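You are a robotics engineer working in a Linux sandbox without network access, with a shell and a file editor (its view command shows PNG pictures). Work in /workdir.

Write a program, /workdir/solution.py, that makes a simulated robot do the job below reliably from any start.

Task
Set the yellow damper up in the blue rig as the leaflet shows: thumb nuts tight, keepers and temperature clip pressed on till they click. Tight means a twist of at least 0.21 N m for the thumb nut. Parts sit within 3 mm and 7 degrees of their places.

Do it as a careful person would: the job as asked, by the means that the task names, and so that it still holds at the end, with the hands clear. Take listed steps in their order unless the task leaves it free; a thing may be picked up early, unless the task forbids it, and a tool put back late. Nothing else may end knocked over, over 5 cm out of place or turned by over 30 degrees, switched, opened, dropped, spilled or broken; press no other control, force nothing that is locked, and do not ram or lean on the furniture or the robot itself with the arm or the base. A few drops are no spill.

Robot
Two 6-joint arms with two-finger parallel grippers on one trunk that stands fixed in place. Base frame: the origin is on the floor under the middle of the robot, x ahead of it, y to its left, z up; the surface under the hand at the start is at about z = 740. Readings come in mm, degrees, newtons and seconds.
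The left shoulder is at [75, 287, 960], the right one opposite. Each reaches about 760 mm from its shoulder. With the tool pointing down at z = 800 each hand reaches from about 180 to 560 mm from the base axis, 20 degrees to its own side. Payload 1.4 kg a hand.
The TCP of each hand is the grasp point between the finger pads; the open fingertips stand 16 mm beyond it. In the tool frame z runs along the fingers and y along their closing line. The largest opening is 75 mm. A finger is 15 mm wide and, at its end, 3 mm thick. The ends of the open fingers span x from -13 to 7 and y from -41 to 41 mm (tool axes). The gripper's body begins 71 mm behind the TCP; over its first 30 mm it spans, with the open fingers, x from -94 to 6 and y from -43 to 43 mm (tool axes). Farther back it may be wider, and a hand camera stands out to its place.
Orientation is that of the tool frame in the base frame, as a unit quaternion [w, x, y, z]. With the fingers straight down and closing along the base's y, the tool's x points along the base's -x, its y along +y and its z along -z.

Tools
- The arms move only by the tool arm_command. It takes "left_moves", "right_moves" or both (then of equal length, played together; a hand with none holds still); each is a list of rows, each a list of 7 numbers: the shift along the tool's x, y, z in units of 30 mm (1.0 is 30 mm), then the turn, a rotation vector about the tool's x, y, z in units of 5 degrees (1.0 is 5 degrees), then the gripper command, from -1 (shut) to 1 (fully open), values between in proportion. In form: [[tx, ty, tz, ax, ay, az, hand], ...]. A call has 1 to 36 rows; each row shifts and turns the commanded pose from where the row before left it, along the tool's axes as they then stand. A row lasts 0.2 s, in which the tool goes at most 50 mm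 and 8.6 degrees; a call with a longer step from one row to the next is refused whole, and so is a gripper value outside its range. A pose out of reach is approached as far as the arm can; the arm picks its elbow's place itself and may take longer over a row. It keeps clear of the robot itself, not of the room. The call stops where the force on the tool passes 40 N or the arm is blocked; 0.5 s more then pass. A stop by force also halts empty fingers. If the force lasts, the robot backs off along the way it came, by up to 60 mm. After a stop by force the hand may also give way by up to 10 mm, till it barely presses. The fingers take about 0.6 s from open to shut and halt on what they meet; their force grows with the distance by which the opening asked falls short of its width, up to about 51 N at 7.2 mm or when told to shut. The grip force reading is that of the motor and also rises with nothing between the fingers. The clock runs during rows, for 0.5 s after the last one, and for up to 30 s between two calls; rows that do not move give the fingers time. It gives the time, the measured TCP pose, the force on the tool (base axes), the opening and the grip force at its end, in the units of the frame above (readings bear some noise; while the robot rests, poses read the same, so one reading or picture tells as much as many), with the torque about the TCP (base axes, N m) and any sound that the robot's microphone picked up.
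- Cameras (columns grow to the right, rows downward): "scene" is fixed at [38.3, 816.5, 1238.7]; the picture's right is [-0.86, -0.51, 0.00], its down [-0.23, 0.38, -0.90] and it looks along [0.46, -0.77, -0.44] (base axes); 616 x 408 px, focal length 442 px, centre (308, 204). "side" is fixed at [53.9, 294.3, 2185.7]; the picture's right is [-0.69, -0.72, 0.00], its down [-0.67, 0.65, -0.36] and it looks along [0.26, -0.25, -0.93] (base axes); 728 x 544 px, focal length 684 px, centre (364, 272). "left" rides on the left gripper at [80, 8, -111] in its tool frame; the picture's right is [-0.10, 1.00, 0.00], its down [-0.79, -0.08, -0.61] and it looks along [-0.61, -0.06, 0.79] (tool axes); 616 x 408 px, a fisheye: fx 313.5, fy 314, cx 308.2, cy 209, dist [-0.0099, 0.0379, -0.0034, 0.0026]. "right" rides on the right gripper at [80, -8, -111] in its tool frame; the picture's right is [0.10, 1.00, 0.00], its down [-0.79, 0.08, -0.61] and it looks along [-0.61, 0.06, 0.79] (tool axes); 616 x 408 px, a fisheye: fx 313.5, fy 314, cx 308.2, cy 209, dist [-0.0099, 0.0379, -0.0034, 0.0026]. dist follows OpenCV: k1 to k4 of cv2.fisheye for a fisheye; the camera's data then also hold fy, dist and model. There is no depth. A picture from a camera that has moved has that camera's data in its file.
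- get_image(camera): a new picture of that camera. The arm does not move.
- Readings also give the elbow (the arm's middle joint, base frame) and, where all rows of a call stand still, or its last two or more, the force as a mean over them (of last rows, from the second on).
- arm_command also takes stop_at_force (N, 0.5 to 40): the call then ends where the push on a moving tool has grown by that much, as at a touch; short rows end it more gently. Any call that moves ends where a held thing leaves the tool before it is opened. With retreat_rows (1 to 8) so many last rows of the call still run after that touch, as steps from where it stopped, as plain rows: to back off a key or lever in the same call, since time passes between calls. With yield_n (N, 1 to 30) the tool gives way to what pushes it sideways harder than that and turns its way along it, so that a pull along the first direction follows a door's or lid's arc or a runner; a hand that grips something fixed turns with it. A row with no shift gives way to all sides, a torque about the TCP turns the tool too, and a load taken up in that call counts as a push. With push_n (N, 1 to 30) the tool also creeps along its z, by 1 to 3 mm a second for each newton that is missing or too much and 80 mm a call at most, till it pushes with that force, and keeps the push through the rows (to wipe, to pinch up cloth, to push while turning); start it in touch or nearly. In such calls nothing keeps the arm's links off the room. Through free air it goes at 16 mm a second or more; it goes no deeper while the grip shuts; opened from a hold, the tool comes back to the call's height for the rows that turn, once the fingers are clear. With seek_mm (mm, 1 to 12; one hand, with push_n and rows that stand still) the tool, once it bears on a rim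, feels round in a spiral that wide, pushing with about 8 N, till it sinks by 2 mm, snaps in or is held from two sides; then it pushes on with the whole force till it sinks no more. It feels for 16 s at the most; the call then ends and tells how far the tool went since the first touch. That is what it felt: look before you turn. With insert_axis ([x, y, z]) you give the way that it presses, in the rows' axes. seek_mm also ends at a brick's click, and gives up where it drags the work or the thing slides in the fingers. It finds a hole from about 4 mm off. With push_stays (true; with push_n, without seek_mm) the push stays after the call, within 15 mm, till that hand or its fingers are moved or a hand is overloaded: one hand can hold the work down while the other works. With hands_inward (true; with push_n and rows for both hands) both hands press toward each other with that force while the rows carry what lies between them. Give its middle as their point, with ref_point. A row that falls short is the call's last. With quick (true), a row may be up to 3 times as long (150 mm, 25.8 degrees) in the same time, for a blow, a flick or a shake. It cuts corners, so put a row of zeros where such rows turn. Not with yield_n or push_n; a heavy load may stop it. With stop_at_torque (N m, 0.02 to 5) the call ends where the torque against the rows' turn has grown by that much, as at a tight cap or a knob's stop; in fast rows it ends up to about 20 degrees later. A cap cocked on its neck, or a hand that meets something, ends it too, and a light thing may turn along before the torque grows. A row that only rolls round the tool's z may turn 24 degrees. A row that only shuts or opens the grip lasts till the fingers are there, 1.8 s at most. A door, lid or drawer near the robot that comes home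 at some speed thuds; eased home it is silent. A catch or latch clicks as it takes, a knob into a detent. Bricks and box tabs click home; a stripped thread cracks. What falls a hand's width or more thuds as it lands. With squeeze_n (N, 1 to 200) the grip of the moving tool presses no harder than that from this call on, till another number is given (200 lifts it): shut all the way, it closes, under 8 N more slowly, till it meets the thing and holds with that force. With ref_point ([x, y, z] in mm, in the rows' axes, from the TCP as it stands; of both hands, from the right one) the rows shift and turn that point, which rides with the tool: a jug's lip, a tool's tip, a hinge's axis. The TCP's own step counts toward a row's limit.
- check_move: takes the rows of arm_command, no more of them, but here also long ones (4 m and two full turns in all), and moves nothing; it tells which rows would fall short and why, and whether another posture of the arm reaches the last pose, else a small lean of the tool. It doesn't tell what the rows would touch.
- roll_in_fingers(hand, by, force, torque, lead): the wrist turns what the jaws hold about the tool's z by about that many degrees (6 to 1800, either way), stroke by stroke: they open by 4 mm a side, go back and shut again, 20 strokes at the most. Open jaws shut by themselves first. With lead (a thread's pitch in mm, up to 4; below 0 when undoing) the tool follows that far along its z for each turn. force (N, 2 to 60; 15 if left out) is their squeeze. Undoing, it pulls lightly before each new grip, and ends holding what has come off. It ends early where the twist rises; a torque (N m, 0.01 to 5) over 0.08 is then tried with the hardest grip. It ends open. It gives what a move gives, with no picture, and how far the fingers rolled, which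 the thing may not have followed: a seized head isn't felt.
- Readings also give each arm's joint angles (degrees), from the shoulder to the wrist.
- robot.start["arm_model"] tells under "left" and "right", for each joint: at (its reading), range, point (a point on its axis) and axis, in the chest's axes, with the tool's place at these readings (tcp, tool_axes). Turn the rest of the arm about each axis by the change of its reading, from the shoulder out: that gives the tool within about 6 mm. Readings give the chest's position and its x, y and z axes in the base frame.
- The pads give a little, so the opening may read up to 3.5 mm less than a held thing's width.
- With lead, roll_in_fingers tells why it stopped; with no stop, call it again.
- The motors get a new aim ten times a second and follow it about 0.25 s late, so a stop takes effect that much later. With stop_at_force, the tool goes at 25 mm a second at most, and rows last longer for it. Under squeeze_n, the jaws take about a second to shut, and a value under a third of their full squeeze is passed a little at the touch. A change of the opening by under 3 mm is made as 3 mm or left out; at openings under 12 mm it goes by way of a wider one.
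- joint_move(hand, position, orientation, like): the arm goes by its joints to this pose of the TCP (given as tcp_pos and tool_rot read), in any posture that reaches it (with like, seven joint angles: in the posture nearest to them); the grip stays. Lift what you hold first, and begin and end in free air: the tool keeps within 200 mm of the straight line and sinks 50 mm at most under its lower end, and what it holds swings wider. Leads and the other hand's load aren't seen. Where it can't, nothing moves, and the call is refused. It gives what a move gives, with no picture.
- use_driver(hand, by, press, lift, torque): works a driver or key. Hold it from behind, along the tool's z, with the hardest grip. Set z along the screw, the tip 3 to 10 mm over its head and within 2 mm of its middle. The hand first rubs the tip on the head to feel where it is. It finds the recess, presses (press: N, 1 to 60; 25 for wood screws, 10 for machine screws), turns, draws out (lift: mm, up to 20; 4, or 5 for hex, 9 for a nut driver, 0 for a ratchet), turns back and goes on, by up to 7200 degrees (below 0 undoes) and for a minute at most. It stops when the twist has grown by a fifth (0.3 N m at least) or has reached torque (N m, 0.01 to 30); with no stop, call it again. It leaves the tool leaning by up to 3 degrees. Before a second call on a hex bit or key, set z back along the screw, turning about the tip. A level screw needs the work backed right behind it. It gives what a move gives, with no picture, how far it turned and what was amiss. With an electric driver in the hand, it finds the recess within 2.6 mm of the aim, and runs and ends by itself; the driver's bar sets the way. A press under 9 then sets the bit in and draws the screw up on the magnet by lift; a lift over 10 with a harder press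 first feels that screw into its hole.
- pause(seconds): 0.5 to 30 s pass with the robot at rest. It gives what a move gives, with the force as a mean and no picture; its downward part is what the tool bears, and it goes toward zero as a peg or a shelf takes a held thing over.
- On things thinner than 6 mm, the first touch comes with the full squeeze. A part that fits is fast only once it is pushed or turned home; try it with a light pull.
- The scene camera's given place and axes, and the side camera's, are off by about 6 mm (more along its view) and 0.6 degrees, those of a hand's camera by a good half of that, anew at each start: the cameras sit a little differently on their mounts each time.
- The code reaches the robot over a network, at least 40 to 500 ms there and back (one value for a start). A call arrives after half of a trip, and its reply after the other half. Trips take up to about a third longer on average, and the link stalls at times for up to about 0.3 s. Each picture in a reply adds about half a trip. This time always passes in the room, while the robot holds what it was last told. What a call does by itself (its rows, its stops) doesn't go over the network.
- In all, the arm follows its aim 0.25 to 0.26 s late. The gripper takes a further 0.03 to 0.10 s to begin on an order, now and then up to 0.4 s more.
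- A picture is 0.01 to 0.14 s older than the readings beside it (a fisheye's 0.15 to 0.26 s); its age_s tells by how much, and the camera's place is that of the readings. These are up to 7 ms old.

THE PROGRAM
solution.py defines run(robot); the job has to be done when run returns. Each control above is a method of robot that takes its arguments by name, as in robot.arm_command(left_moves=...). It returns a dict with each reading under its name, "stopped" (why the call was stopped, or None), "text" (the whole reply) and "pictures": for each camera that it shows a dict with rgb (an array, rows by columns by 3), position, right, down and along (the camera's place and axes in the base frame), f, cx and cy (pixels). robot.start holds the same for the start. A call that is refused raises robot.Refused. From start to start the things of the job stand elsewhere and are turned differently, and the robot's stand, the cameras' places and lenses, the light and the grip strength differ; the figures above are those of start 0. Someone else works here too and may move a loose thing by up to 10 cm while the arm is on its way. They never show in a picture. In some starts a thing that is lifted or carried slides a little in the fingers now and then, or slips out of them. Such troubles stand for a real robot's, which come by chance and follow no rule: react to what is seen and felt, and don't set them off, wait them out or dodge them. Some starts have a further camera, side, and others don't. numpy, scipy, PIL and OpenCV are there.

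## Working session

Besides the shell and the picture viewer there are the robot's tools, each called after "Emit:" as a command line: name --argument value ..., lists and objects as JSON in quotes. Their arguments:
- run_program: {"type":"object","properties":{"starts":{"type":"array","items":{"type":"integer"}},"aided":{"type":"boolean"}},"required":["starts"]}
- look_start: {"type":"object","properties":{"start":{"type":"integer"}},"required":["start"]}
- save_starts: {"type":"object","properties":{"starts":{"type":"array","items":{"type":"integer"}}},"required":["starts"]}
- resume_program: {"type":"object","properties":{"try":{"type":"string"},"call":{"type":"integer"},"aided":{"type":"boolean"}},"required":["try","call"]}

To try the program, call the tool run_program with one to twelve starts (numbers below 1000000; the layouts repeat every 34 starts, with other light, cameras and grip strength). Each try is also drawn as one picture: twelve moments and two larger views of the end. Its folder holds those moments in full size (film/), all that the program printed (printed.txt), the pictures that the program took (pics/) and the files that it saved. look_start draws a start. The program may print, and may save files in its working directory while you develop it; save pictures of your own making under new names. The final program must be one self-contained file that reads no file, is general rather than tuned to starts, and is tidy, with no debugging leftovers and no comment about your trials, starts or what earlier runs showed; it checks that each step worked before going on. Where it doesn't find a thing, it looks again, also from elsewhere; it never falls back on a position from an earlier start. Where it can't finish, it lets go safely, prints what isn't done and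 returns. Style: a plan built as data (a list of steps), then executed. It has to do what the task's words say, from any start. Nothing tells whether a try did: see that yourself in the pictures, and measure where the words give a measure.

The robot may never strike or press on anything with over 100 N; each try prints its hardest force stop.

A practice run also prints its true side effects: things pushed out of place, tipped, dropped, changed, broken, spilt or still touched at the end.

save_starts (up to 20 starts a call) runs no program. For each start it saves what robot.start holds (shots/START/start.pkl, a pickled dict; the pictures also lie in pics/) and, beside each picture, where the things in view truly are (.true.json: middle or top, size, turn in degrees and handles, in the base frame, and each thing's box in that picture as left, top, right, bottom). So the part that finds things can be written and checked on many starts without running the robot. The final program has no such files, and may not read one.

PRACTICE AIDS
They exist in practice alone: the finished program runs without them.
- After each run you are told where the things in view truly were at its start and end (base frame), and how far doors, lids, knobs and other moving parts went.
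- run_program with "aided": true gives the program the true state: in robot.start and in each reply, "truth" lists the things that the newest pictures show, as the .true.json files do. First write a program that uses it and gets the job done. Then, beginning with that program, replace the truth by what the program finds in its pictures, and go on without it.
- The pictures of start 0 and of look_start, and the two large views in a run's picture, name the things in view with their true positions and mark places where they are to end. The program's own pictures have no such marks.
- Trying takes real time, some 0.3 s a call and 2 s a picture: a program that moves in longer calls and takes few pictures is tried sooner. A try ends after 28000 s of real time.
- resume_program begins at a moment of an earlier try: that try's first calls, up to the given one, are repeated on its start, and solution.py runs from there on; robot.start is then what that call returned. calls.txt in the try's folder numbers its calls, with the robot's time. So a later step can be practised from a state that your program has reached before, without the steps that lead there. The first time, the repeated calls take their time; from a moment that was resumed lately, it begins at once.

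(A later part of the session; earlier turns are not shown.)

```bash
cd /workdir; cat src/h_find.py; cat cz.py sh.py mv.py
```

```text
# ---------------------------------------------------------------- finding things on the table

# Redness and yellowness of each colour, and their spreads, with the wood scaled to WOOD.
WOOD = np.array([200, 170, 135], np.float32)
COLOURS = {"wood": (0.18, 0.29, 0.07, 0.075), "grey": (-0.01, -0.07, 0.08, 0.10),
           "teal": (-0.40, -0.32, 0.13, 0.13), "red": (0.78, 0.52, 0.2, 0.2),
           "yellow": (0.18, 0.62, 0.10, 0.16), "purple": (0.17, -0.55, 0.12, 0.15),
           "green": (-0.55, 0.18, 0.22, 0.2), "blue": (-0.45, -0.95, 0.2, 0.22)}
TOP = np.array([[-285.0, 260.0], [-580.0, 580.0]])  # the part of the table where things can be
BEHIND_LEAFLET = Shape().box((0, 300), (-212, 212), (0, 30))
CELL = 2.0


def cells(area, z, cell=CELL):
    return np.stack(np.meshgrid(np.arange(*area[0], cell), np.arange(*area[1], cell), z, indexing="ij"), -1)[:, :, 0]


def wood_colour(views):
    points = cells(TOP - ((0, 120), (0, 0)), 0.0, 20).reshape(-1, 3)
    points = points[RIG.distance(points) > 20]
    near = [points[view.sees(points) & (norm(points - view.pose[:3, 3]) < 450)] for view in views]
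    return np.median(np.vstack([sample(view.rgb, view.project(own)[None])[0]
                                for view, own in zip(views, near) if len(own)]), 0).astype(np.float32)


def sort_colours(view):
    """For each pixel the index of its colour."""
    if view.labels is None:
        red, green, blue = cv2.split(cv2.GaussianBlur(view.rgb, (0, 0), 0.7) * (WOOD / view.hand.wood))
        light = (red + green + blue) / 3 + 4
        redness, yellowness = (red - green) / light, ((red + green) / 2 - blue) / light
        view.labels = np.argmin([((redness - r) / dr) ** 2 + ((yellowness - y) / dy) ** 2 + np.float32(2 * np.log(dr * dy))
                                 for r, y, dr, dy in COLOURS.values()], 0).astype(np.uint8)
    return view.labels


class ColourMap:
    """The share of each colour that the views show at the cells of one level over the table."""

    def __init__(self, views, area, z):
        self.points = cells(area, z)
        votes = np.zeros((len(COLOURS),) + self.points.shape[:2], np.float32)
        rows, columns = np.indices(votes.shape[1:])
        for view in views:
            pixels, toward = view.project(self.points), view.pose[:3, 3] - self.points
            weight = (300 ** 2 * toward[..., 2] / norm(toward) ** 3) ** 2 * sample(view.free, pixels, cv2.INTER_NEAREST)
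            weight *= np.where(sample(view.rgb, pixels).max(-1) > 245, 0.1, 1)  # glare has no colour
            votes[sample(sort_colours(view), pixels, cv2.INTER_NEAREST), rows, columns] += weight
        self.shares = dict(zip(COLOURS, votes / (votes.sum(0) + 1e-3)))
        self.open = np.ones(votes.shape[1:], np.float32)

    def blank(self, shape, pose, margin):
        """Rules out the cells on and about a body that is known."""
        near = norm(self.points[..., :2] - pose[:2, 3]) < shape.reach + margin
        local = apply(inverse(pose), self.points[near])
        gaps = np.min([shape.distance(local + (z - self.points[0, 0, 2]) * pose[2, :3]) for z in (2, 10, 18)], 0)
        self.open[near] *= gaps > margin

    def matches(self, kind, rest, count):
        """The likeliest poses of a kind, as (score, pose), the best first."""
        share = sum(self.shares[colour] for colour in kind.colours) * self.open
        corners = apply(rest, kind.shape.points)[:, :2]
        centred = shifted(rest, -np.r_[corners.min(0) + corners.max(0), 0] / 2)
        half = CELL * np.ceil(norm(np.ptp(corners, axis=0)) / 2 / CELL + 5)
        gaps = kind.shape.distance(apply(inverse(centred), cells([(-half, half + 1)] * 2, self.points[0, 0, 2])))
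        core, halo = gaps < 0, (gaps > 2) & (gaps < 9)
        template = (core / core.sum() - halo / halo.sum()).astype(np.float32)
        period = 360 / kind.symmetry if rest is UPRIGHT else 360
        yaws = np.linspace(0, period, int(period / min(15, 500 / half)), endpoint=False)
        scores = np.array([cv2.filter2D(share, -1, cv2.warpAffine(
            template, cv2.getRotationMatrix2D((half / CELL,) * 2, yaw, 1), template.shape),
            borderType=cv2.BORDER_REPLICATE) for yaw in yaws])
        found = []
        while len(found) < count and scores.max() > 0.25:
            index, row, column = np.unravel_index(scores.argmax(), scores.shape)
            found.append((scores.max(), flat(*self.points[row, column, :2], 0, yaws[index]) @ centred))
            alike = np.abs(wrap(yaws - yaws[index], period)) < 45
            scores[alike, max(row - 8, 0):row + 9, max(column - 8, 0):column + 9] = 0
        return found


def closest_views(views, thing, count=4):
    points = apply(thing.pose, thing.kind.shape.points[::4])
    merits = [view.sees(points).mean() / np.mean(norm(points - view.pose[:3, 3])) for view in views]
    return [views[index] for index in np.argsort(merits)[::-1][:count] if merits[index] > 0]


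def settle(views, thing, others=(), reaches=(8, 4, 2, 2), spread=6.0):
    """Fits a thing that lies on a level top to the views; returns the fit."""
    spin = 0 if thing.kind.symmetry == ROUND and tilt_of(thing.pose) % 180 < 1 else 60 * spread / thing.kind.shape.reach
    fit = fit_edges(views, [thing.body], thing.pose[:3, 3], (spread, spread, 0, 0, 0, spin), others, reaches)
    thing.pose = nudged(thing.pose, fit.step)
    return fit


def settle_any_way_round(views, thing, others):
    """Fits a thing in each of the poses in which its outline is about the same; returns the best support."""
    points = thing.kind.shape.points
    middle, best = frame((points.min(0) + points.max(0)) / 2), (0.0, thing.pose)
    for move in (frame(), *thing.kind.lookalikes):
        turned = Thing(thing.kind, thing.pose @ middle @ move @ inverse(middle))
        settle(views, turned, others, (12, 6))
        best = max(best, (settle(views, turned, others, spread=3).support, turned.pose), key=lambda pair: pair[0])
    support, thing.pose = best
    return support


def find_things(views, wanted, known, area=TOP):
    """Finds things of the wanted kinds (one entry for each thing) that lie on the table beside the known bodies."""
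    maps = {level: ColourMap(views, area, level) for level in {kind.level for kind in wanted}}
    found, missing = [], list(wanted)

    def rule_out(shape, pose):
        for colour_map in maps.values():
            colour_map.blank(BEHIND_LEAFLET if shape is LEAFLET.shape else shape, pose, 0 if shape is RIG else 3)

    others = list(known)
    for body in others:
        rule_out(*body)
    for least_support in (0.45, 0.38, 0.3):
        for kind in list(dict.fromkeys(missing)):
            candidates = []
            for rest in kind.rests:
                for score, pose in maps[kind.level].matches(kind, rest, missing.count(kind) + 4):
                    thing = Thing(kind, pose)
                    support = settle_any_way_round(closest_views(views, thing), thing, others)
                    if support > least_support and score > 0.35:
                        candidates.append((support * np.sqrt(score), thing))
            for _, thing in sorted(candidates, key=lambda candidate: -candidate[0]):
                if kind in missing and not any(thing.overlaps(other) for other in found):
                    found.append(thing), missing.remove(kind), others.append(thing.body)
                    rule_out(*thing.body)
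    return found


from dev import *
def views_of(d):
    f=open('runs/'+d+'/views.pkl','rb');R=[]
    try:
        while 1: R.append(pickle.load(f))
    except EOFError: pass
    return R
def mk(r):
    v=View.__new__(View);v.rgb=cv2.imdecode(r['png'],1);v.free=cv2.imdecode(r['free'],0);v.pose=r['pose'];v.focal=r['focal'];v.centre=r['centre'];v.lens=r['lens'];v.labels=None;return v
if __name__=='__main__':
    ims=[]
    for r in views_of('037_start0')+views_of('036_start0'):
        if r['bodies'][0][0]=='temperature clip' and len(ims)<12:
            v=mk(r);c=v.project(apply(r['bodies'][0][1],(0,0,24))).astype(int)
            x0,y0=np.clip(c-(85,85),0,(616-170,408-170))
            im=cv2.resize(v.rgb[y0:y0+170,x0:x0+170,::-1],None,fx=2.2,fy=2.2,interpolation=cv2.INTER_CUBIC)
            im=(255*(im/255.)**.7).astype(np.uint8)
            cv2.putText(im,str(r['n']),(5,18),0,.6,(0,255,255),2);ims.append(im)
    cv2.imwrite('v/a.png',np.vstack([np.hstack(ims[i:i+4]) for i in range(0,12,4)]))
# sh.py run n1,n2,... [cols] [scale] : sheet of overlays
import sys,cv2,numpy as np,glob
d=glob.glob('runs/'+sys.argv[1])[0];ns=sys.argv[2].split(',');cols=int(sys.argv[3]) if sys.argv[3:] else 2;k=float(sys.argv[4]) if sys.argv[4:] else .6
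ims=[]
for n in ns:
    im=cv2.imread('%s/o/%04d.jpg'%(d,int(n)))
    if sys.argv[5:]:
        x0,y0,x1,y1=map(int,sys.argv[5].split(','));im=im[y0:y1,x0:x1]
    im=cv2.resize(im,None,fx=k,fy=k,interpolation=cv2.INTER_AREA);cv2.putText(im,n,(5,18),0,.6,(0,255,255),2);ims.append(im)
while len(ims)%cols: ims.append(ims[0]*0)
cv2.imwrite('v/a.png',np.vstack([np.hstack(ims[i:i+cols]) for i in range(0,len(ims),cols)]))
import sys,pickle,glob,numpy as np
np.set_printoptions(suppress=True,precision=2,linewidth=220,floatmode='fixed',sign=' ')
def moves(d):
    f=open(glob.glob('runs/'+d)[0]+'/moves.pkl','rb');R=[]
    try:
        while 1: R.append(pickle.load(f))
    except EOFError: pass
    return R
if __name__=='__main__':
    a,b=map(int,sys.argv[2:4])
    for r in moves(sys.argv[1]):
        if a<=r['n']<=b: print(r['n'],len(r['aims']),'daim',r['aims'][-1]-r['a0'],'dq',r['q1']-r['q0'],'lead',r['aims'][-1]-r['q1'])
```

```bash
cd /workdir; for s in 15 20; do echo == $s; grep -n "" runs/039_start$s/log.txt | sed -n '/checkpoint c4/,/checkpoint c8/p' | cut -c1-190 | grep -v "\] rig\|\] held" | head -70; done; cat src/c_shape.py | head -60
```

```text
== 15
72:[253 465] checkpoint c4
73:[253 465] == damper on both pins left 9.93 36 True 0.00 pitch 28.73 at [-0.28 35.   18.96] [-186.55  -98.73   -0.  ]
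74:[260 487] pick look step [ 0.21 -0.36  0.03 -0.    0.   -0.17] sup 0.56 n 451
75:[263 492] shut 36.20 36 [ 0.81 -0.3  -0.28 -0.03 -0.15  0.13]
78:[268 500] base step [0. 0. 0. 0. 0. 0.] sup 0.00 n 0
79:[268 500] base step [0. 0. 0. 0. 0. 0.] sup 0.00 n 0
82:[278 515] base step [0. 0. 0. 0. 0. 0.] sup 0.00 n 0
83:[278 515] base step [0. 0. 0. 0. 0. 0.] sup 0.00 n 0
84:[281 520] dip [0.05 0.44 0.  ] [ 2.43 -0.05  0.27  0.11] -> [-1.53  1.08 -6.59] [-5.4  0.6 -5.7]
87:[294 540] base step [ 0.3   0.08 -0.   -0.    0.    0.02] sup 0.18 n 31
88:[294 540] base step [ 0.32  0.03 -0.   -0.    0.    0.06] sup 0.70 n 85
89:[307 561] dip [-0.05  1.04  0.  ] [2.63 0.42 0.44 0.31] -> [0.47 0.9  1.9 ] [-5.4  2.1 -3.5]
90:[307 561] down [0.33 1.01 1.62 0.47 0.68 0.58] [-5.4  2.1 -3.5]
93:[318 580] after step [-1.42 -0.25 -0.31  0.02 -0.12  0.88] sup 0.58 n 705
94:[318 580] after step [-1.42 -0.25 -0.31  0.02 -0.12  0.88] sup 0.58 n 705
95:[318 580] STEP 4 ok cpu 3.43 [([613.0, 99.0, 802.0], -89.0, 0, [784.0, 820.0])]
96:[318 580] checkpoint c5
97:[318 580] == bush in the eye on the load cell pin left 7.15 29 True 0.00 pitch 37.50 at [ 0.  0. 30.] [-255.3   309.94    0.  ]
98:[322 588] pick look step [ 0.45 -0.39 -0.41 -0.    0.    0.  ] sup 0.66 n 196
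99:[327 596] shut 27.30 29 [ 0.52 -0.37 -0.09  0.07  0.16 -0.16]
102:[332 606] base step [ 0.68  0.14 -0.   -0.    0.    0.4 ] sup 0.65 n 174
105:[339 615] base step [-0.06 -0.11  0.    0.   -0.    0.01] sup 0.67 n 163
106:[353 638] dip [-0.62  0.15  0.  ] [5.22 0.2  0.52 0.5 ] -> [ -1.92  -0.33 -16.58] [-1.  -1.1  0.5]
107:[354 640] down [-0.86 -0.54 19.09 -0.91 -0.19  0.32] [2.  0.9 6. ]
109:[359 646] after step [-0.03  0.15 -3.38 -0.07 -0.04  0.  ] sup 0.29 n 66
112:[367 658] after step [-0.86 -1.26 -2.54  0.32 -0.23  0.  ] sup 0.26 n 139
113:[367 658] after step [-0.86 -1.26 -2.54  0.32 -0.23  0.  ] sup 0.26 n 139
114:[367 658] SETBACK it doesn't sit in its place
117:[375 670] on pins? [0.18, 0.21, 0.19, 0.27, 0.26, 0.26, 0.64, 0.64, 0.27, 0.2, 0.14, 0.1, 0.1, 0.08]
118:[375 670] == bush in the eye on the load cell pin left 7.40 29 True 0.00 pitch 38.98 at [ 0.  0. 30.] [  0.87 146.46  71.4 ]
119:[379 676] pick look step [-0.16  0.44 -0.11 -0.   -0.   -0.  ] sup 0.62 n 197
120:[386 687] shut 27.00 29 [-0.3   0.33 -0.17 -0.15 -0.48 -0.06]
121:[387 689] down [ 0.2  -0.12 17.92 -0.11 -0.09  0.17] [-3.   0.9  8.5]
123:[392 695] after step [ 0.    0.26 -2.2  -0.04 -0.04  0.  ] sup 0.28 n 68
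126:[400 706] after step [-0.61 -1.33 -1.91  0.3  -0.17  0.  ] sup 0.22 n 140
127:[400 706] after step [-0.61 -1.33 -1.91  0.3  -0.17  0.  ] sup 0.22 n 140
128:[400 706] SETBACK it doesn't sit in its place
131:[408 718] on pins? [0.17, 0.2, 0.18, 0.23, 0.24, 0.26, 0.57, 0.57, 0.23, 0.24, 0.14, 0.13, 0.1, 0.12]
132:[408 718] == bush in the eye on the load cell pin left 7.59 29 True 0.00 pitch 38.80 at [-0.  0. 30.] [  1.39 146.42  71.23]
133:[412 726] pick look step [-0.47  0.92  0.07 -0.   -0.   -0.  ] sup 0.62 n 199
134:[420 738] shut 27.00 29 [ 0.72 -0.1  -1.12  0.57 -0.38 -0.07]
135:[421 740] down [-0.19  0.2  18.07  0.08  0.04  0.04] [-3.1  0.9  5.6]
137:[426 746] after step [-0.05  0.25 -0.98 -0.07 -0.01 -0.  ] sup 0.16 n 68
140:[434 756] after step [-0.07  0.05 -2.49 -0.02 -0.03 -0.  ] sup 0.21 n 132
141:[434 756] after step [-0.07  0.05 -2.49 -0.02 -0.03 -0.  ] sup 0.21 n 132
142:[434 756] SETBACK it doesn't sit in its place
145:[442 767] on pins? [0.24, 0.18, 0.17, 0.26, 0.26, 0.27, 0.63, 0.62, 0.29, 0.22, 0.14, 0.13, 0.1, 0.14]
146:[442 767] == bush in the eye on the load cell pin left 7.93 29 True 0.00 pitch 38.80 at [-0.  0. 30.] [  1.15 146.75  71.21]
147:[446 772] pick look step [ 0.6   0.32  0.4  -0.   -0.   -0.  ] sup 0.63 n 197
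148:[455 787] shut 27.00 29 [-0.64  0.47  0.93 -0.07  0.05 -0.4 ]
149:[456 788] down [-0.44 -1.84 16.99 -0.46 -0.07 -0.29] [-1.8  2.5 10.3]
151:[461 794] after step [-0.41 -0.19 -3.57  0.04 -0.12 -0.  ] sup 0.31 n 66
154:[469 805] after step [-0.37  0.1  -2.88 -0.04 -0.11 -0.  ] sup 0.28 n 132
155:[469 805] after step [-0.37  0.1  -2.88 -0.04 -0.11 -0.  ] sup 0.28 n 132
156:[469 805] SETBACK it doesn't sit in its place
159:[477 815] on pins? [0.16, 0.2, 0.2, 0.26, 0.21, 0.46, 0.65, 0.65, 0.29, 0.18, 0.13, 0.13, 0.1, 0.13]
160:[477 815] == bush in the eye on the load cell pin left 9.18 29 True 0.00 pitch 54.78 at [ 0.  0. 24.] [  1.3  146.62  71.24]
161:[481 821] pick look step [-0.44  0.7  -0.49 -0.   -0.   -0.  ] sup 0.58 n 178
162:[484 825] shut 27.80 29 [-0.24 -0.03 -0.62  0.16 -0.04  0.03]
163:[485 827] down [ 0.97  0.18 17.92 -0.04 -0.58  0.08] [-6.4  1.   8.4]
165:[490 833] after step [-0.1  -0.27 -3.41  0.1  -0.03 -0.  ] sup 0.24 n 66
168:[498 843] after step [-0.11  0.21 -2.66 -0.09 -0.07  0.  ] sup 0.20 n 132
169:[498 843] after step [-0.11  0.21 -2.66 -0.09 -0.07  0.  ] sup 0.20 n 132
170:[498 843] SETBACK it doesn't sit in its place
173:[506 854] on pins? [0.22, 0.21, 0.17, 0.26, 0.26, 0.24, 0.65, 0.65, 0.3, 0.22, 0.13, 0.13, 0.1, 0.11]
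174:[506 854] == bush in the eye on the load cell pin left 9.18 29 True 0.00 pitch 54.13 at [ 0.  0. 24.] [  1.56 146.83  71.53]
175:[510 860] pick look step [-0.12  0.77 -0.87 -0.   -0.   -0.  ] sup 0.62 n 179
176:[513 865] shut 27.80 29 [ 0.59  0.04  0.61 -0.02 -0.18 -0.09]
177:[514 867] down [ 0.43  0.23 17.46 -0.22 -0.46 -0.12] [-5.6  1.2  6.9]
179:[519 873] after step [-0.11 -0.09 -2.36  0.03 -0.04 -0.  ] sup 0.23 n 66
== 20
63:[295 542] checkpoint c4
64:[295 542] == damper on both pins right 33.50 36 False 0.00 pitch -0.00 at [ 0.41 25.   18.91] [-200.47  -39.46   -0.  ]
65:[299 552] pick look step [-0.22  0.01 -0.06 -0.   -0.   -0.22] sup 0.57 n 182
66:[302 557] shut 36.00 36 [-0.67 -1.17 -0.95  0.12 -0.08  0.26]
68:[314 579] dip [-0.67 -0.28  0.  ] [4.59 0.06 0.19 0.18] -> [-0.69  0.31  0.44] [-3.6 -0.5 -1.8]
69:[317 584] == damper on both pins right 6.55 36 True 0.00 pitch 21.58 at [-0.28 35.   18.96] [ -20.69 -339.69    0.  ]
70:[321 590] pick look step [ 0.32 -1.21 -1.16 -0.    0.    0.11] sup 0.56 n 323
71:[327 601] shut 36.30 36 [-0.25 -0.69 -0.79 -0.39  0.01  0.04]
74:[332 610] base step [0. 0. 0. 0. 0. 0.] sup 0.00 n 0
75:[332 610] base step [0. 0. 0. 0. 0. 0.] sup 0.00 n 0
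78:[336 615] base step [0. 0. 0. 0. 0. 0.] sup 0.00 n 0
79:[336 615] base step [0. 0. 0. 0. 0. 0.] sup 0.00 n 0
80:[351 640] dip [0.26 0.7  0.  ] [ 0.57  0.    0.01 -0.08] -> [-0.33  0.18 -8.39] [-0.4 -1.1 -4.4]
83:[355 646] base step [0. 0. 0. 0. 0. 0.] sup 0.00 n 0
84:[355 646] base step [0. 0. 0. 0. 0. 0.] sup 0.00 n 0
85:[365 663] dip [-0.26  0.18  0.  ] [ 2.7  -0.26  0.14  0.1 ] -> [-0.76  1.18  0.19] [-2.6 -3.4 -3.1]
86:[365 663] down [-0.87  0.78  0.13 -0.43  0.47  0.23] [-2.6 -3.4 -3.1]
89:[376 680] after step [-1.04  2.44  0.15 -0.08  0.05  0.47] sup 0.68 n 399
90:[376 680] after step [-1.04  2.44  0.15 -0.08  0.05  0.47] sup 0.68 n 399
91:[376 680] STEP 4 ok cpu 4.86 [([414.0, 102.0, 802.0], -90.0, 0, [784.0, 820.0])]
92:[376 680] checkpoint c5
93:[376 680] == bush in the eye on the load cell pin left 4.57 29 True 0.00 pitch 0.00 at [ 0.  0. 24.] [-155.6   209.27    0.  ]
94:[383 700] pick look step [ 1.88  0.04  0.14  0.    0.   -0.  ] sup 0.49 n 145
95:[388 709] shut 27.30 29 [ 0.2  -0.06 -0.29 -0.23  0.35  0.17]
98:[393 716] base step [ 0.2  -0.27  0.    0.    0.   -0.47] sup 0.88 n 236
101:[398 722] base step [ 0.06 -0.19  0.   -0.    0.   -0.03] sup 0.86 n 229
102:[401 727] dip [0.24 0.12 0.  ] [1.55 0.2  0.14 0.26] -> [-0.29  1.25 -6.63] [0.7 1.2 1. ]
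103:[402 730] down [ 0.41  1.1  19.55  0.53  0.1   0.15] [-0.2 -0.8 13.6]
105:[407 736] after step [-0.19 -0.21  1.91  0.04 -0.04 -0.  ] sup 0.36 n 119
106:[407 736] STEP 5 ok cpu 1.16 [([415.0, 225.0, 825.0], 20.0, 3, [811.0, 840.0]), ([213.0, -208.0, 753.0], -66.0, 0, [740.0, 767.0])]
107:[407 736] checkpoint c6
108:[407 736] == bush in the eye on the crosshead pin right 7.56 29 True 0.00 pitch -7.50 at [ 0.  0. 24.] [-201.49 -286.01   -0.  ]
109:[413 752] pick look step [-0.04  0.19 -0.04 -0.    0.   -0.  ] sup 0.56 n 160
110:[417 759] shut 27.60 29 [-0.89  0.83  0.2   0.17  0.01 -0.31]
113:[422 770] base step [ 1.15  0.27  0.   -0.    0.   -0.97] sup 0.70 n 221
116:[425 773] base step [ 0.08  0.08  0.   -0.    0.   -0.19] sup 0.75 n 219
117:[432 784] dip [-0.07 -0.29  0.  ] [ 3.48 -0.15  0.58 -0.3 ] -> [-0.81 -1.51 -6.37] [-2.2 -1.8  0.5]
118:[433 787] down [ 1.14 -2.38 17.55 -1.48 -0.79  0.2 ] [-0.2  3.1 10.7]
120:[438 793] after step [-0.44  0.44  2.23 -0.11 -0.11 -0.  ] sup 0.31 n 118
123:[446 804] after step [ 0.57  0.04 -0.36 -0.    0.12  0.  ] sup 0.28 n 143
124:[446 804] after step [ 0.57  0.04 -0.36 -0.    0.12  0.  ] sup 0.28 n 143
125:[446 804] SETBACK it doesn't sit in its place
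128:[454 818] on pins? [0.38, 0.37, 0.36, 0.36, 0.25, 0.55, 0.55, 0.55, 0.37, 0.34, 0.25, 0.2, 0.15, 0.14]
129:[454 818] == bush in the eye on the crosshead pin right 2.64 29 True 0.00 pitch 21.95 at [ 0.  0. 24.] [   1.01 -102.47   70.86]
130:[458 824] pick look step [ 0.36  0.25  0.12 -0.    0.   -0.  ] sup 0.58 n 190
131:[468 841] shut 27.60 29 [ 0.49 -0.51  2.25  0.15  0.04 -0.01]
132:[469 843] down [ 0.14  0.13 16.03  0.02 -0.02  0.  ] [-1.4  0.3  8.8]
134:[474 849] after step [-0.19  0.13 -1.3  -0.02 -0.06  0.  ] sup 0.35 n 67
137:[482 865] after step [ 0.22 -0.13  0.61  0.01  0.02 -0.  ] sup 0.31 n 182
138:[482 865] after step [ 0.22 -0.13  0.61  0.01  0.02 -0.  ] sup 0.31 n 182
139:[482 865] SETBACK it doesn't sit in its place
142:[490 880] on pins? [0.34, 0.34, 0.35, 0.35, 0.3, 0.52, 0.52, 0.52, 0.5, 0.38, 0.24, 0.21, 0.16, 0.15]
143:[490 880] == bush in the eye on the crosshead pin right 2.75 29 True 0.00 pitch 23.01 at [ 0. -0. 24.] [   0.78 -102.69   71.86]
144:[494 886] pick look step [-0.02  0.2  -0.13 -0.   -0.   -0.  ] sup 0.55 n 190
145:[498 893] shut 27.90 29 [-0.54 -0.28 -1.18 -0.13 -0.35 -0.08]
146:[499 895] down [ 0.4   0.21 18.64  0.03 -0.07 -0.01] [-2.7 -0.2 10. ]
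148:[504 901] after step [-0.1   0.13 -0.37 -0.02 -0.02 -0.  ] sup 0.32 n 103
151:[512 916] after step [-0.16  0.01  0.5  -0.04 -0.01  0.  ] sup 0.38 n 220
152:[512 916] after step [-0.16  0.01  0.5  -0.04 -0.01  0.  ] sup 0.38 n 220
153:[512 916] STEP 6 ok cpu 5.46 [([415.0, 225.0, 825.0], 20.0, 4, [811.0, 840.0]), ([416.0, -25.0, 825.0], 69.0, 3, [810.0, 840.0])]
154:[512 916] checkpoint c7
155:[512 916] == washer on the load cell pin left 4.05 32 True 0.00 pitch 0.00 at [0. 0. 6.] [-10.36 410.68  19.  ]
156:[518 930] pick look step [ 0.1   0.04  0.21  0.   -0.   -0.  ] sup 0.33 n 143
157:[524 941] shut 30.70 32 [-0.65 -0.63  0.62  0.1  -0.   -0.14]
160:[529 948] base step [-0.09  0.35  0.    0.   -0.    0.01] sup 0.72 n 260
163:[532 951] base step [-0.02  0.12  0.    0.   -0.   -0.05] sup 0.69 n 261
164:[541 967] SETBACK something is in the hand's way
166:[551 983] dip [0.86 0.49 0.  ] [ 2.31  0.14 -0.1   0.07] -> [0.71 0.92 0.19] [0.  0.8 5.8]
167:[554 988] == washer on the load cell pin left 4.08 32 True 0.00 pitch -0.00 at [0. 0. 6.] [ -9.65 411.6   19.  ]
168:[558 994] pick look step [ 0.59 -0.27  0.21  0.   -0.    0.  ] sup 0.47 n 140
# ---------------------------------------------------------------- shapes

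class Shape:
    """Boxes and cylinders, with the edges of them that show in a picture."""

    def __init__(self, spacing=2.0):
        self.spacing = spacing
        self.boxes, self.cylinders, self.outlines = [], [], []
        self.points, self.tangents = np.zeros((0, 3)), np.zeros((0, 3))

    def _add(self, points, tangents):
        self.points = np.vstack([self.points, points])
        self.tangents = np.vstack([self.tangents, np.broadcast_to(tangents, points.shape)])
        return self

    def _along(self, length):
        count = max(2, int(length / self.spacing))
        return (np.arange(count) + 0.5) / count

    def line(self, start, end):
        start, span = np.array(start, float), np.subtract(end, start)
        return self._add(start + self._along(norm(span))[:, None] * span, span / norm(span))

    def path(self, corners):
        for start, end in zip(corners, corners[1:]):
            self.line(start, end)
        return self

    def rectangle(self, xs, ys, z):
        return self.path([(xs[i], ys[j], z) for i, j in ((0, 0), (1, 0), (1, 1), (0, 1), (0, 0))])

    def circle(self, centre, radius, axis=2):
        angles = 2 * np.pi * self._along(max(2 * np.pi * radius, 12 * self.spacing))[:, None]
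        u, v = np.eye(3)[(axis + 1) % 3], np.eye(3)[(axis + 2) % 3]
        return self._add(centre + radius * (u * np.cos(angles) + v * np.sin(angles)),
                         v * np.cos(angles) - u * np.sin(angles))

    def box(self, xs, ys, zs, edges="top sides"):
        self.boxes.append(np.array([xs, ys, zs], float).T)
        if "top" in edges:
            self.rectangle(xs, ys, zs[1])
        if "foot" in edges:
            self.rectangle(xs, ys, zs[0])
        if "sides" in edges:
            for x, y in itertools.product(xs, ys):
                self.line((x, y, zs[0]), (x, y, zs[1]))
        return self

    def cylinder(self, centre, radius, span, edges="top sides", axis=2):
        """centre: the two coordinates across the axis; span: the two ends along it."""
        foot, top = (np.insert(np.array(centre, float), axis, end) for end in span)
        self.cylinders.append((foot, radius, span[1] - span[0], axis))
        if "top" in edges:
            self.circle(top, radius, axis)
        if "foot" in edges:
            self.circle(foot, radius, axis)
        if "sides" in edges:
            self.outlines.append((foot + self._along(span[1] - span[0])[:, None] * (top - foot),
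                                  radius, np.eye(3)[axis]))
        return self
```

```bash
cd /workdir; rm -rf src_bak3; cp -r src src_bak3; grep -H "SETBACK\|FAILED" runs/039_start*/log.txt | sed 's/runs.039_//; s/.log.txt//' | cut -c1-120 | awk -F'SETBACK' '{print $1, $2}' | head -90
```

```text
start13:[383 704]   it doesn't sit in its place
start13:[423 775]   it has slid too far in the fingers
start14:[297 624]   something is in the hand's way
start14:[435 890]   it doesn't sit in its place
start14:[471 966]   it doesn't sit in its place
start14:[504 1028]   it doesn't sit in its place
start14:[540 1102]   it doesn't sit in its place
start14:[571 1168]   it isn't where it was
start14:[639 1290]   it doesn't sit in its place
start15:[367 658]   it doesn't sit in its place
start15:[400 706]   it doesn't sit in its place
start15:[434 756]   it doesn't sit in its place
start15:[469 805]   it doesn't sit in its place
start15:[498 843]   it doesn't sit in its place
start15:[527 884]   it doesn't sit in its place
start15:[527 884] STEP 5 FAILED cpu 10.66 [([616.0, 225.0, 825.0], -89.0, 5, [811.0, 840.0]), ([506.0, -78.0, 753.0], 80 
start16:[330 552]   it doesn't sit in its place
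start16:[404 667]   it doesn't sit in its place
start16:[434 719]   it doesn't sit in its place
start16:[463 762]   it doesn't sit in its place
start16:[892 1550]   it didn't click
start16:[918 1594]   it didn't click
start16:[946 1637]   it didn't click
start16:[974 1680]   it didn't click
start16:[1000 1724]   it didn't click
start16:[1027 1769]   it didn't click
start16:[1027 1769] STEP 12 FAILED cpu 5.70 [([399.0, 120.0, 790.0], 108.0, 1, [782.0, 797.0])] 
start17:[280 485]   stopped in row 6 (right hand): the held thing left the tool; the commanded pose is now the mea
start17:[411 698]   it doesn't sit in its place
start17:[587 995]   it is nowhere to be seen
start17:[663 1131]   it is nowhere to be seen
start17:[739 1259]   it is nowhere to be seen
start17:[815 1398]   it is nowhere to be seen
start17:[891 1529]   it is nowhere to be seen
start17:[891 1529] STEP 4 FAILED cpu 65.98 [([460.0, 104.0, 802.0], -90.0, 0, [784.0, 820.0])] 
start18:[384 762]   it doesn't sit in its place
start18:[806 1678]   no hand can take it
start18:[806 1678]   no hand can take it
start18:[806 1678]   no hand can take it
start18:[806 1678]   no hand can take it
start18:[806 1678]   no hand can take it
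start18:[806 1678]   no hand can take it
start18:[806 1678] STEP 13 FAILED cpu 3.75 [([606.0, 48.0, 747.0], -76.0, 0, [740.0, 755.0])] 
start20:[446 804]   it doesn't sit in its place
start20:[482 865]   it doesn't sit in its place
start20:[541 967]   something is in the hand's way
start20:[578 1025]   something is in the hand's way
start20:[626 1103]   something is in the hand's way
start20:[672 1180]   something is in the hand's way
start20:[731 1273]   something is in the hand's way
start20:[1475 2609]   it is nowhere to be seen
start20:[1547 2732]   it is nowhere to be seen
start20:[1621 2860]   it is nowhere to be seen
start20:[1697 2989]   it is nowhere to be seen
start20:[1773 3117]   it is nowhere to be seen
start20:[1851 3254]   it is nowhere to be seen
start20:[1851 3254] STEP 13 FAILED cpu 32.66 [([592.0, 311.0, 747.0], -10.0, 0, [740.0, 755.0])] 
start21:[274 481]   no hand can take it
start21:[274 481]   no hand can take it
start21:[274 481]   no hand can take it
start21:[274 481]   no hand can take it
start21:[274 481]   no hand can take it
start21:[274 481]   no hand can take it
start21:[274 481] STEP 4 FAILED cpu 6.50 [([219.0, 129.0, 758.0], -69.0, 0, [740.0, 776.0])] 
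start23:[292 507]   it doesn't sit in its place
start23:[321 550]   it doesn't sit in its place
start23:[351 603]   it doesn't sit in its place
start23:[382 653]   it doesn't sit in its place
start23:[523 866]   it doesn't sit in its place
start23:[554 928]   it doesn't sit in its place
start25:[88 184]   it isn't where it was
start25:[168 344]   it isn't where it was
start25:[186 380]   stopped in row 15 (right hand): the arm was blocked; the commanded pose is now the measured on
start25:[190 390]   it isn't where it was
start25:[456 826]   it doesn't sit in its place
start25:[550 976]   it doesn't sit in its place
start25:[1003 1820]   no hand can take it
start25:[1003 1820]   no hand can take it
start25:[1003 1820]   no hand can take it
start25:[1003 1820]   no hand can take it
start25:[1003 1820]   no hand can take it
start25:[1003 1820]   no hand can take it
start25:[1003 1820] STEP 13 FAILED cpu 4.44 [([499.0, 170.0, 790.0], -104.0, 0, [782.0, 797.0])] 
start26:[124 268]   stopped in row 4 (right hand): the force on the tool passed its limit at 44 N (the readings ar
start26:[266 500]   it wouldn't go on
start27:[205 437]   it isn't where it was
start27:[518 1042]   something is in the hand's way
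start27:[522 1050]   stopped in row 11 (left hand): the force on the tool passed its limit at 43 N (the readings a
start27:[636 1270]   it has slid too far in the fingers
start27:[682 1362]   something is in the hand's way
```

```bash
cd /workdir; sed -n '/checkpoint c4/,$p' runs/039_start17/log.txt | cut -c1-200 | head -50; sed -n 270,284p runs/039_start17/calls.log | cut -c1-330; echo; sed -n '/checkpoint c4/,/checkpoint c5/p' runs/039_start14/log.txt | cut -c1-200 | head -70
```

```text
[330 558] checkpoint c4
[330 558] == damper on both pins left 8.69 36 True 0.00 pitch 7.21 at [-0.28 45.   18.96] [-222.72  187.71   -0.  ]
[336 575] pick look step [ 0.61 -0.79 -0.6   0.    0.    0.13] sup 0.59 n 313
[342 585] shut 36.30 36 [-0.18 -0.02 -0.06 -0.05 -0.06 -0.23]
[348 598] held step [-0.08  0.45 -0.1  -0.09 -0.08 -0.06] sup 0.66 n 248
[348 598] rig step [ 0.75 -0.01  0.5  -0.11 -0.21  0.05] sup 0.84 n 271
[348 598] base step [0. 0. 0. 0. 0. 0.] sup 0.00 n 0
[348 598] base step [-0.34  0.02 -0.    0.   -0.   -0.12] sup 0.22 n 22
[356 610] held step [-0.07  0.4  -0.14 -0.08 -0.02 -0.04] sup 0.70 n 248
[356 610] rig step [ 0.94  0.39  1.17 -0.01 -0.36  0.13] sup 0.82 n 276
[356 610] base step [ 1.56 -0.    0.    0.   -0.    0.54] sup 0.77 n 40
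[356 610] base step [ 0.55  0.16 -0.   -0.   -0.   -0.17] sup 0.71 n 47
[366 626] dip [ 0.03 -0.04  0.  ] [ 4.74  0.44 -0.09  0.03] -> [-2.2   1.18 -8.04] [-3.7  1.8 -5.4]
[369 629] held step [ 0.05  0.38 -0.19 -0.03  0.01  0.05] sup 0.69 n 248
[369 629] rig step [ 1.42 -0.05  0.78 -0.03 -0.4   0.07] sup 0.83 n 253
[369 629] base step [-0.02 -0.71  0.    0.   -0.    0.27] sup 0.84 n 77
[369 629] base step [ 0.45  0.08 -0.   -0.   -0.   -0.18] sup 0.70 n 25
[392 667] dip [-1.04 -0.25  0.  ] [ 4.05 -0.15  0.26  0.01] -> [-0.09 -0.78  3.7 ] [-6.6  7.9  3.3]
[392 667] down [ 0.3  -1.61  3.36 -0.13  0.31  0.05] [-6.6  7.9  3.3]
[399 677] rig step [ 0.45 -0.12 -0.41 -0.03 -0.17 -0.02] sup 0.83 n 351
[403 684] rig step [ 0.56 -0.31 -0.12 -0.07 -0.03  0.12] sup 0.78 n 810
[403 684] after step [-4.46  1.24 -3.25  0.06 -0.15  0.48] sup 0.47 n 685
[403 684] after step [-4.46  1.24 -3.25  0.06 -0.15  0.48] sup 0.47 n 685
[407 691] rig step [ 0.1  -0.04 -0.53 -0.   -0.09 -0.01] sup 0.82 n 370
[411 698] rig step [ 0.34 -0.47 -0.25  0.   -0.07  0.08] sup 0.77 n 611
[411 698] after step [-3.47 -0.18 -5.79 -0.11 -0.12 -0.66] sup 0.30 n 638
[411 698] after step [-3.47 -0.18 -5.79 -0.11 -0.12 -0.66] sup 0.30 n 638
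[411 698] SETBACK it doesn't sit in its place
[415 704] rig step [ 0.29 -0.02  0.33 -0.03 -0.15  0.08] sup 0.83 n 352
[419 710] rig step [ 0.2  -0.73 -0.06 -0.08 -0.04  0.01] sup 0.75 n 703
[419 710] on pins? [0.28, 0.28, 0.28, 0.29, 0.3, 0.3, 0.33, 0.37, 0.35, 0.35, 0.36, 0.36, 0.36, 0.34]
[435 735] missing ['damper']
[511 868] missing ['damper']
[587 995] missing ['damper']
[587 995] SETBACK it is nowhere to be seen
[663 1131] missing ['damper']
[663 1131] SETBACK it is nowhere to be seen
[739 1259] missing ['damper']
[739 1259] SETBACK it is nowhere to be seen
[815 1398] missing ['damper']
[815 1398] SETBACK it is nowhere to be seen
[891 1529] missing ['damper']
[891 1529] SETBACK it is nowhere to be seen
[891 1529] STEP 4 FAILED cpu 65.98 [([460.0, 104.0, 802.0], -90.0, 0, [784.0, 820.0])]
321 arm_command 544.3 right [469.8, -28.8, 855.9] F[-0.2, 1.1, -0.1] T[-0.09, -0.01, 0.0] w28.1 {'right_moves': 5} 
322 arm_command 545.9 right [469.7, -28.6, 856.2] F[-0.7, 0.1, 0.8] T[-0.02, 0.01, -0.03] w28.1 {'right_moves': 5} 
323 arm_command 547.8 right [468.8, -27.9, 848.8] F[-0.4, 0.1, -0.5] T[-0.07, 0.02, -0.04] w28.1 {'right_moves': 6} 
324 arm_command 549.0 right [468.3, -27.7, 847.6] F[-0.1, 0.1, 0.0] T[-0.04, 0.02, 0.0] w28.1 {'right_moves': 3} 
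325 arm_command 552.5 right [468.3, -26.0, 806.2] F[0.8, -0.1, 1.1] T[0.0, 0.03, 0.0] w28.1 {'right_moves': 14} 
326 arm_command 553.7 right [468.3, -26.4, 805.8] F[0.4, -0.3, -0.9] T[-0.01, 0.0, -0.01] w28.1 {'right_moves': 3} 
327 arm_command 555.2 right [468.6, -26.9, 805.8] F[0.5, 0.7, -0.4] T[0.01, -0.04, 0.01] w39.1 {'right_moves': 3} 
328 arm_command 557.0 right [468.7, -26.7, 833.0] F[0.2, 0.0, -1.4] T[0.02, -0.02, 0.01] w39.1 {'right_moves': 6} 
329 pause 558.2 right [467.6, -27.1, 833.4] F[-0.3, -0.4, -1.3] T[0.01, -0.02, -0.02] w39.1 {'seconds': 0.5} 
331 joint_move 560.9 right [468.2, -27.1, 834.4] F[0.7, 0.3, -1.9] T[0.05, -0.05, 0.01] w39.1 {} 
332 arm_command 567.8 right [177.1, -552.5, 958.9] F[2.0, -2.2, 1.0] T[0.01, -0.05, -0.04] w39.1 {'right_moves': 31} 
333 joint_move 568.7 left [177.7, 557.5, 964.1] F[1.4, 2.2, -0.3] T[-0.01, 0.04, -0.01] w39.3 {} 
334 arm_command 573.7 left [232.6, 217.6, 795.0] F[0.4, 0.4, 1.7] T[-0.04, 0.02, 0.0] w46.3 {'left_moves': 21} 
335 pause 574.8 right [176.2, -552.3, 958.7] F[1.5, -2.6, 0.6] T[-0.01, 0.0, -0.05] w39.1 {'seconds': 0.5} 
337 arm_command 577.0 left [237.3, 216.4, 780.5] F[0.6, 1.3, 1.7] T[-0.05, 0.02, -0.02] w46.3 {'left_moves': 6} 

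[270 559] checkpoint c4
[270 559] == damper on both pins left 9.59 36 True 0.00 pitch -7.50 at [ 0. 25. 15.] [-186.61  -38.68   -0.  ]
[277 581] pick look step [ 1.52 -0.05 -0.2  -0.    0.   -0.07] sup 0.58 n 232
[288 603] shut 35.50 36 [ 0.55 -1.56  0.04 -0.09 -0.26  0.14]
[294 618] held step [ 0.27  1.17  0.46  0.03  0.02 -0.08] sup 0.55 n 125
[294 618] rig step [ 0.62 -0.27  0.85 -0.12 -0.15 -0.03] sup 0.80 n 311
[294 618] base step [0. 0. 0. 0. 0. 0.] sup 0.00 n 0
[294 618] base step [0. 0. 0. 0. 0. 0.] sup 0.00 n 0
[297 624] SETBACK something is in the hand's way
[304 642] held step [ -0.67  -3.37  -2.02 -10.21   2.89   0.57] sup 0.50 n 128
[327 686] dip [0.65 0.09 0.  ] [ 7.06  0.08  0.08 -0.27] -> [0.65 0.45 3.75] [-3.6  4.7 -0.6]
[330 692] == damper on both pins left 12.87 36 True 0.00 pitch 7.50 at [ 0. 55. 15.] [-186.24  -38.15    0.  ]
[334 698] pick look step [-0.08  0.87 -0.43 -0.    0.   -0.4 ] sup 0.61 n 318
[345 719] shut 35.50 36 [ 1.01  0.48  0.77 -0.39 -0.77 -0.22]
[351 735] held step [ 0.31 -0.22  0.6  -0.07  0.03  0.22] sup 0.65 n 183
[351 735] rig step [ 1.02 -0.76  0.89 -0.1  -0.14 -0.09] sup 0.76 n 308
[351 735] base step [0. 0. 0. 0. 0. 0.] sup 0.00 n 0
[351 735] base step [0. 0. 0. 0. 0. 0.] sup 0.00 n 0
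[355 741] held step [ 0.28 -0.33  0.72 -0.11  0.03  0.23] sup 0.64 n 183
[355 741] rig step [ 1.69 -0.88  1.67 -0.07 -0.31  0.06] sup 0.76 n 281
[355 741] base step [0. 0. 0. 0. 0. 0.] sup 0.00 n 0
[355 741] base step [0. 0. 0. 0. 0. 0.] sup 0.00 n 0
[365 760] dip [-0.01 -0.25  0.  ] [ 5.29  0.09 -0.47  0.22] -> [-0.07 -0.52 -8.97] [-1.8  0.  -5.3]
[370 768] held step [ 0.31 -0.41  0.57  0.    0.02  0.21] sup 0.66 n 184
[370 768] rig step [ 0.96 -0.49  1.18 -0.13 -0.14  0.04] sup 0.75 n 297
[370 768] base step [ 0.9   0.   -0.   -0.    0.   -0.48] sup 0.00 n 0
[370 768] base step [0. 0. 0. 0. 0. 0.] sup 0.00 n 0
[374 776] dip [-0.18  0.04  0.  ] [ 2.48  0.14  0.45 -0.12] -> [-0.69 -1.22 -0.15] [-3.8  1.4 -3.9]
[374 776] down [-2.01 -0.91 -0.7  -0.23  1.01 -0.11] [-3.8  1.4 -3.9]
[381 786] rig step [-0.1  -0.49 -0.07 -0.18  0.07 -0.12] sup 0.78 n 304
[385 797] rig step [ 0.94 -0.14  0.33  0.04 -0.13  0.08] sup 0.70 n 354
[385 797] after step [-0.74 -1.2   0.03  0.19 -0.1   0.02] sup 0.60 n 515
[385 797] after step [-0.74 -1.2   0.03  0.19 -0.1   0.02] sup 0.60 n 515
[385 797] STEP 4 ok cpu 4.70 [([514.0, 49.0, 802.0], -90.0, 0, [784.0, 820.0])]
[385 797] checkpoint c5
```

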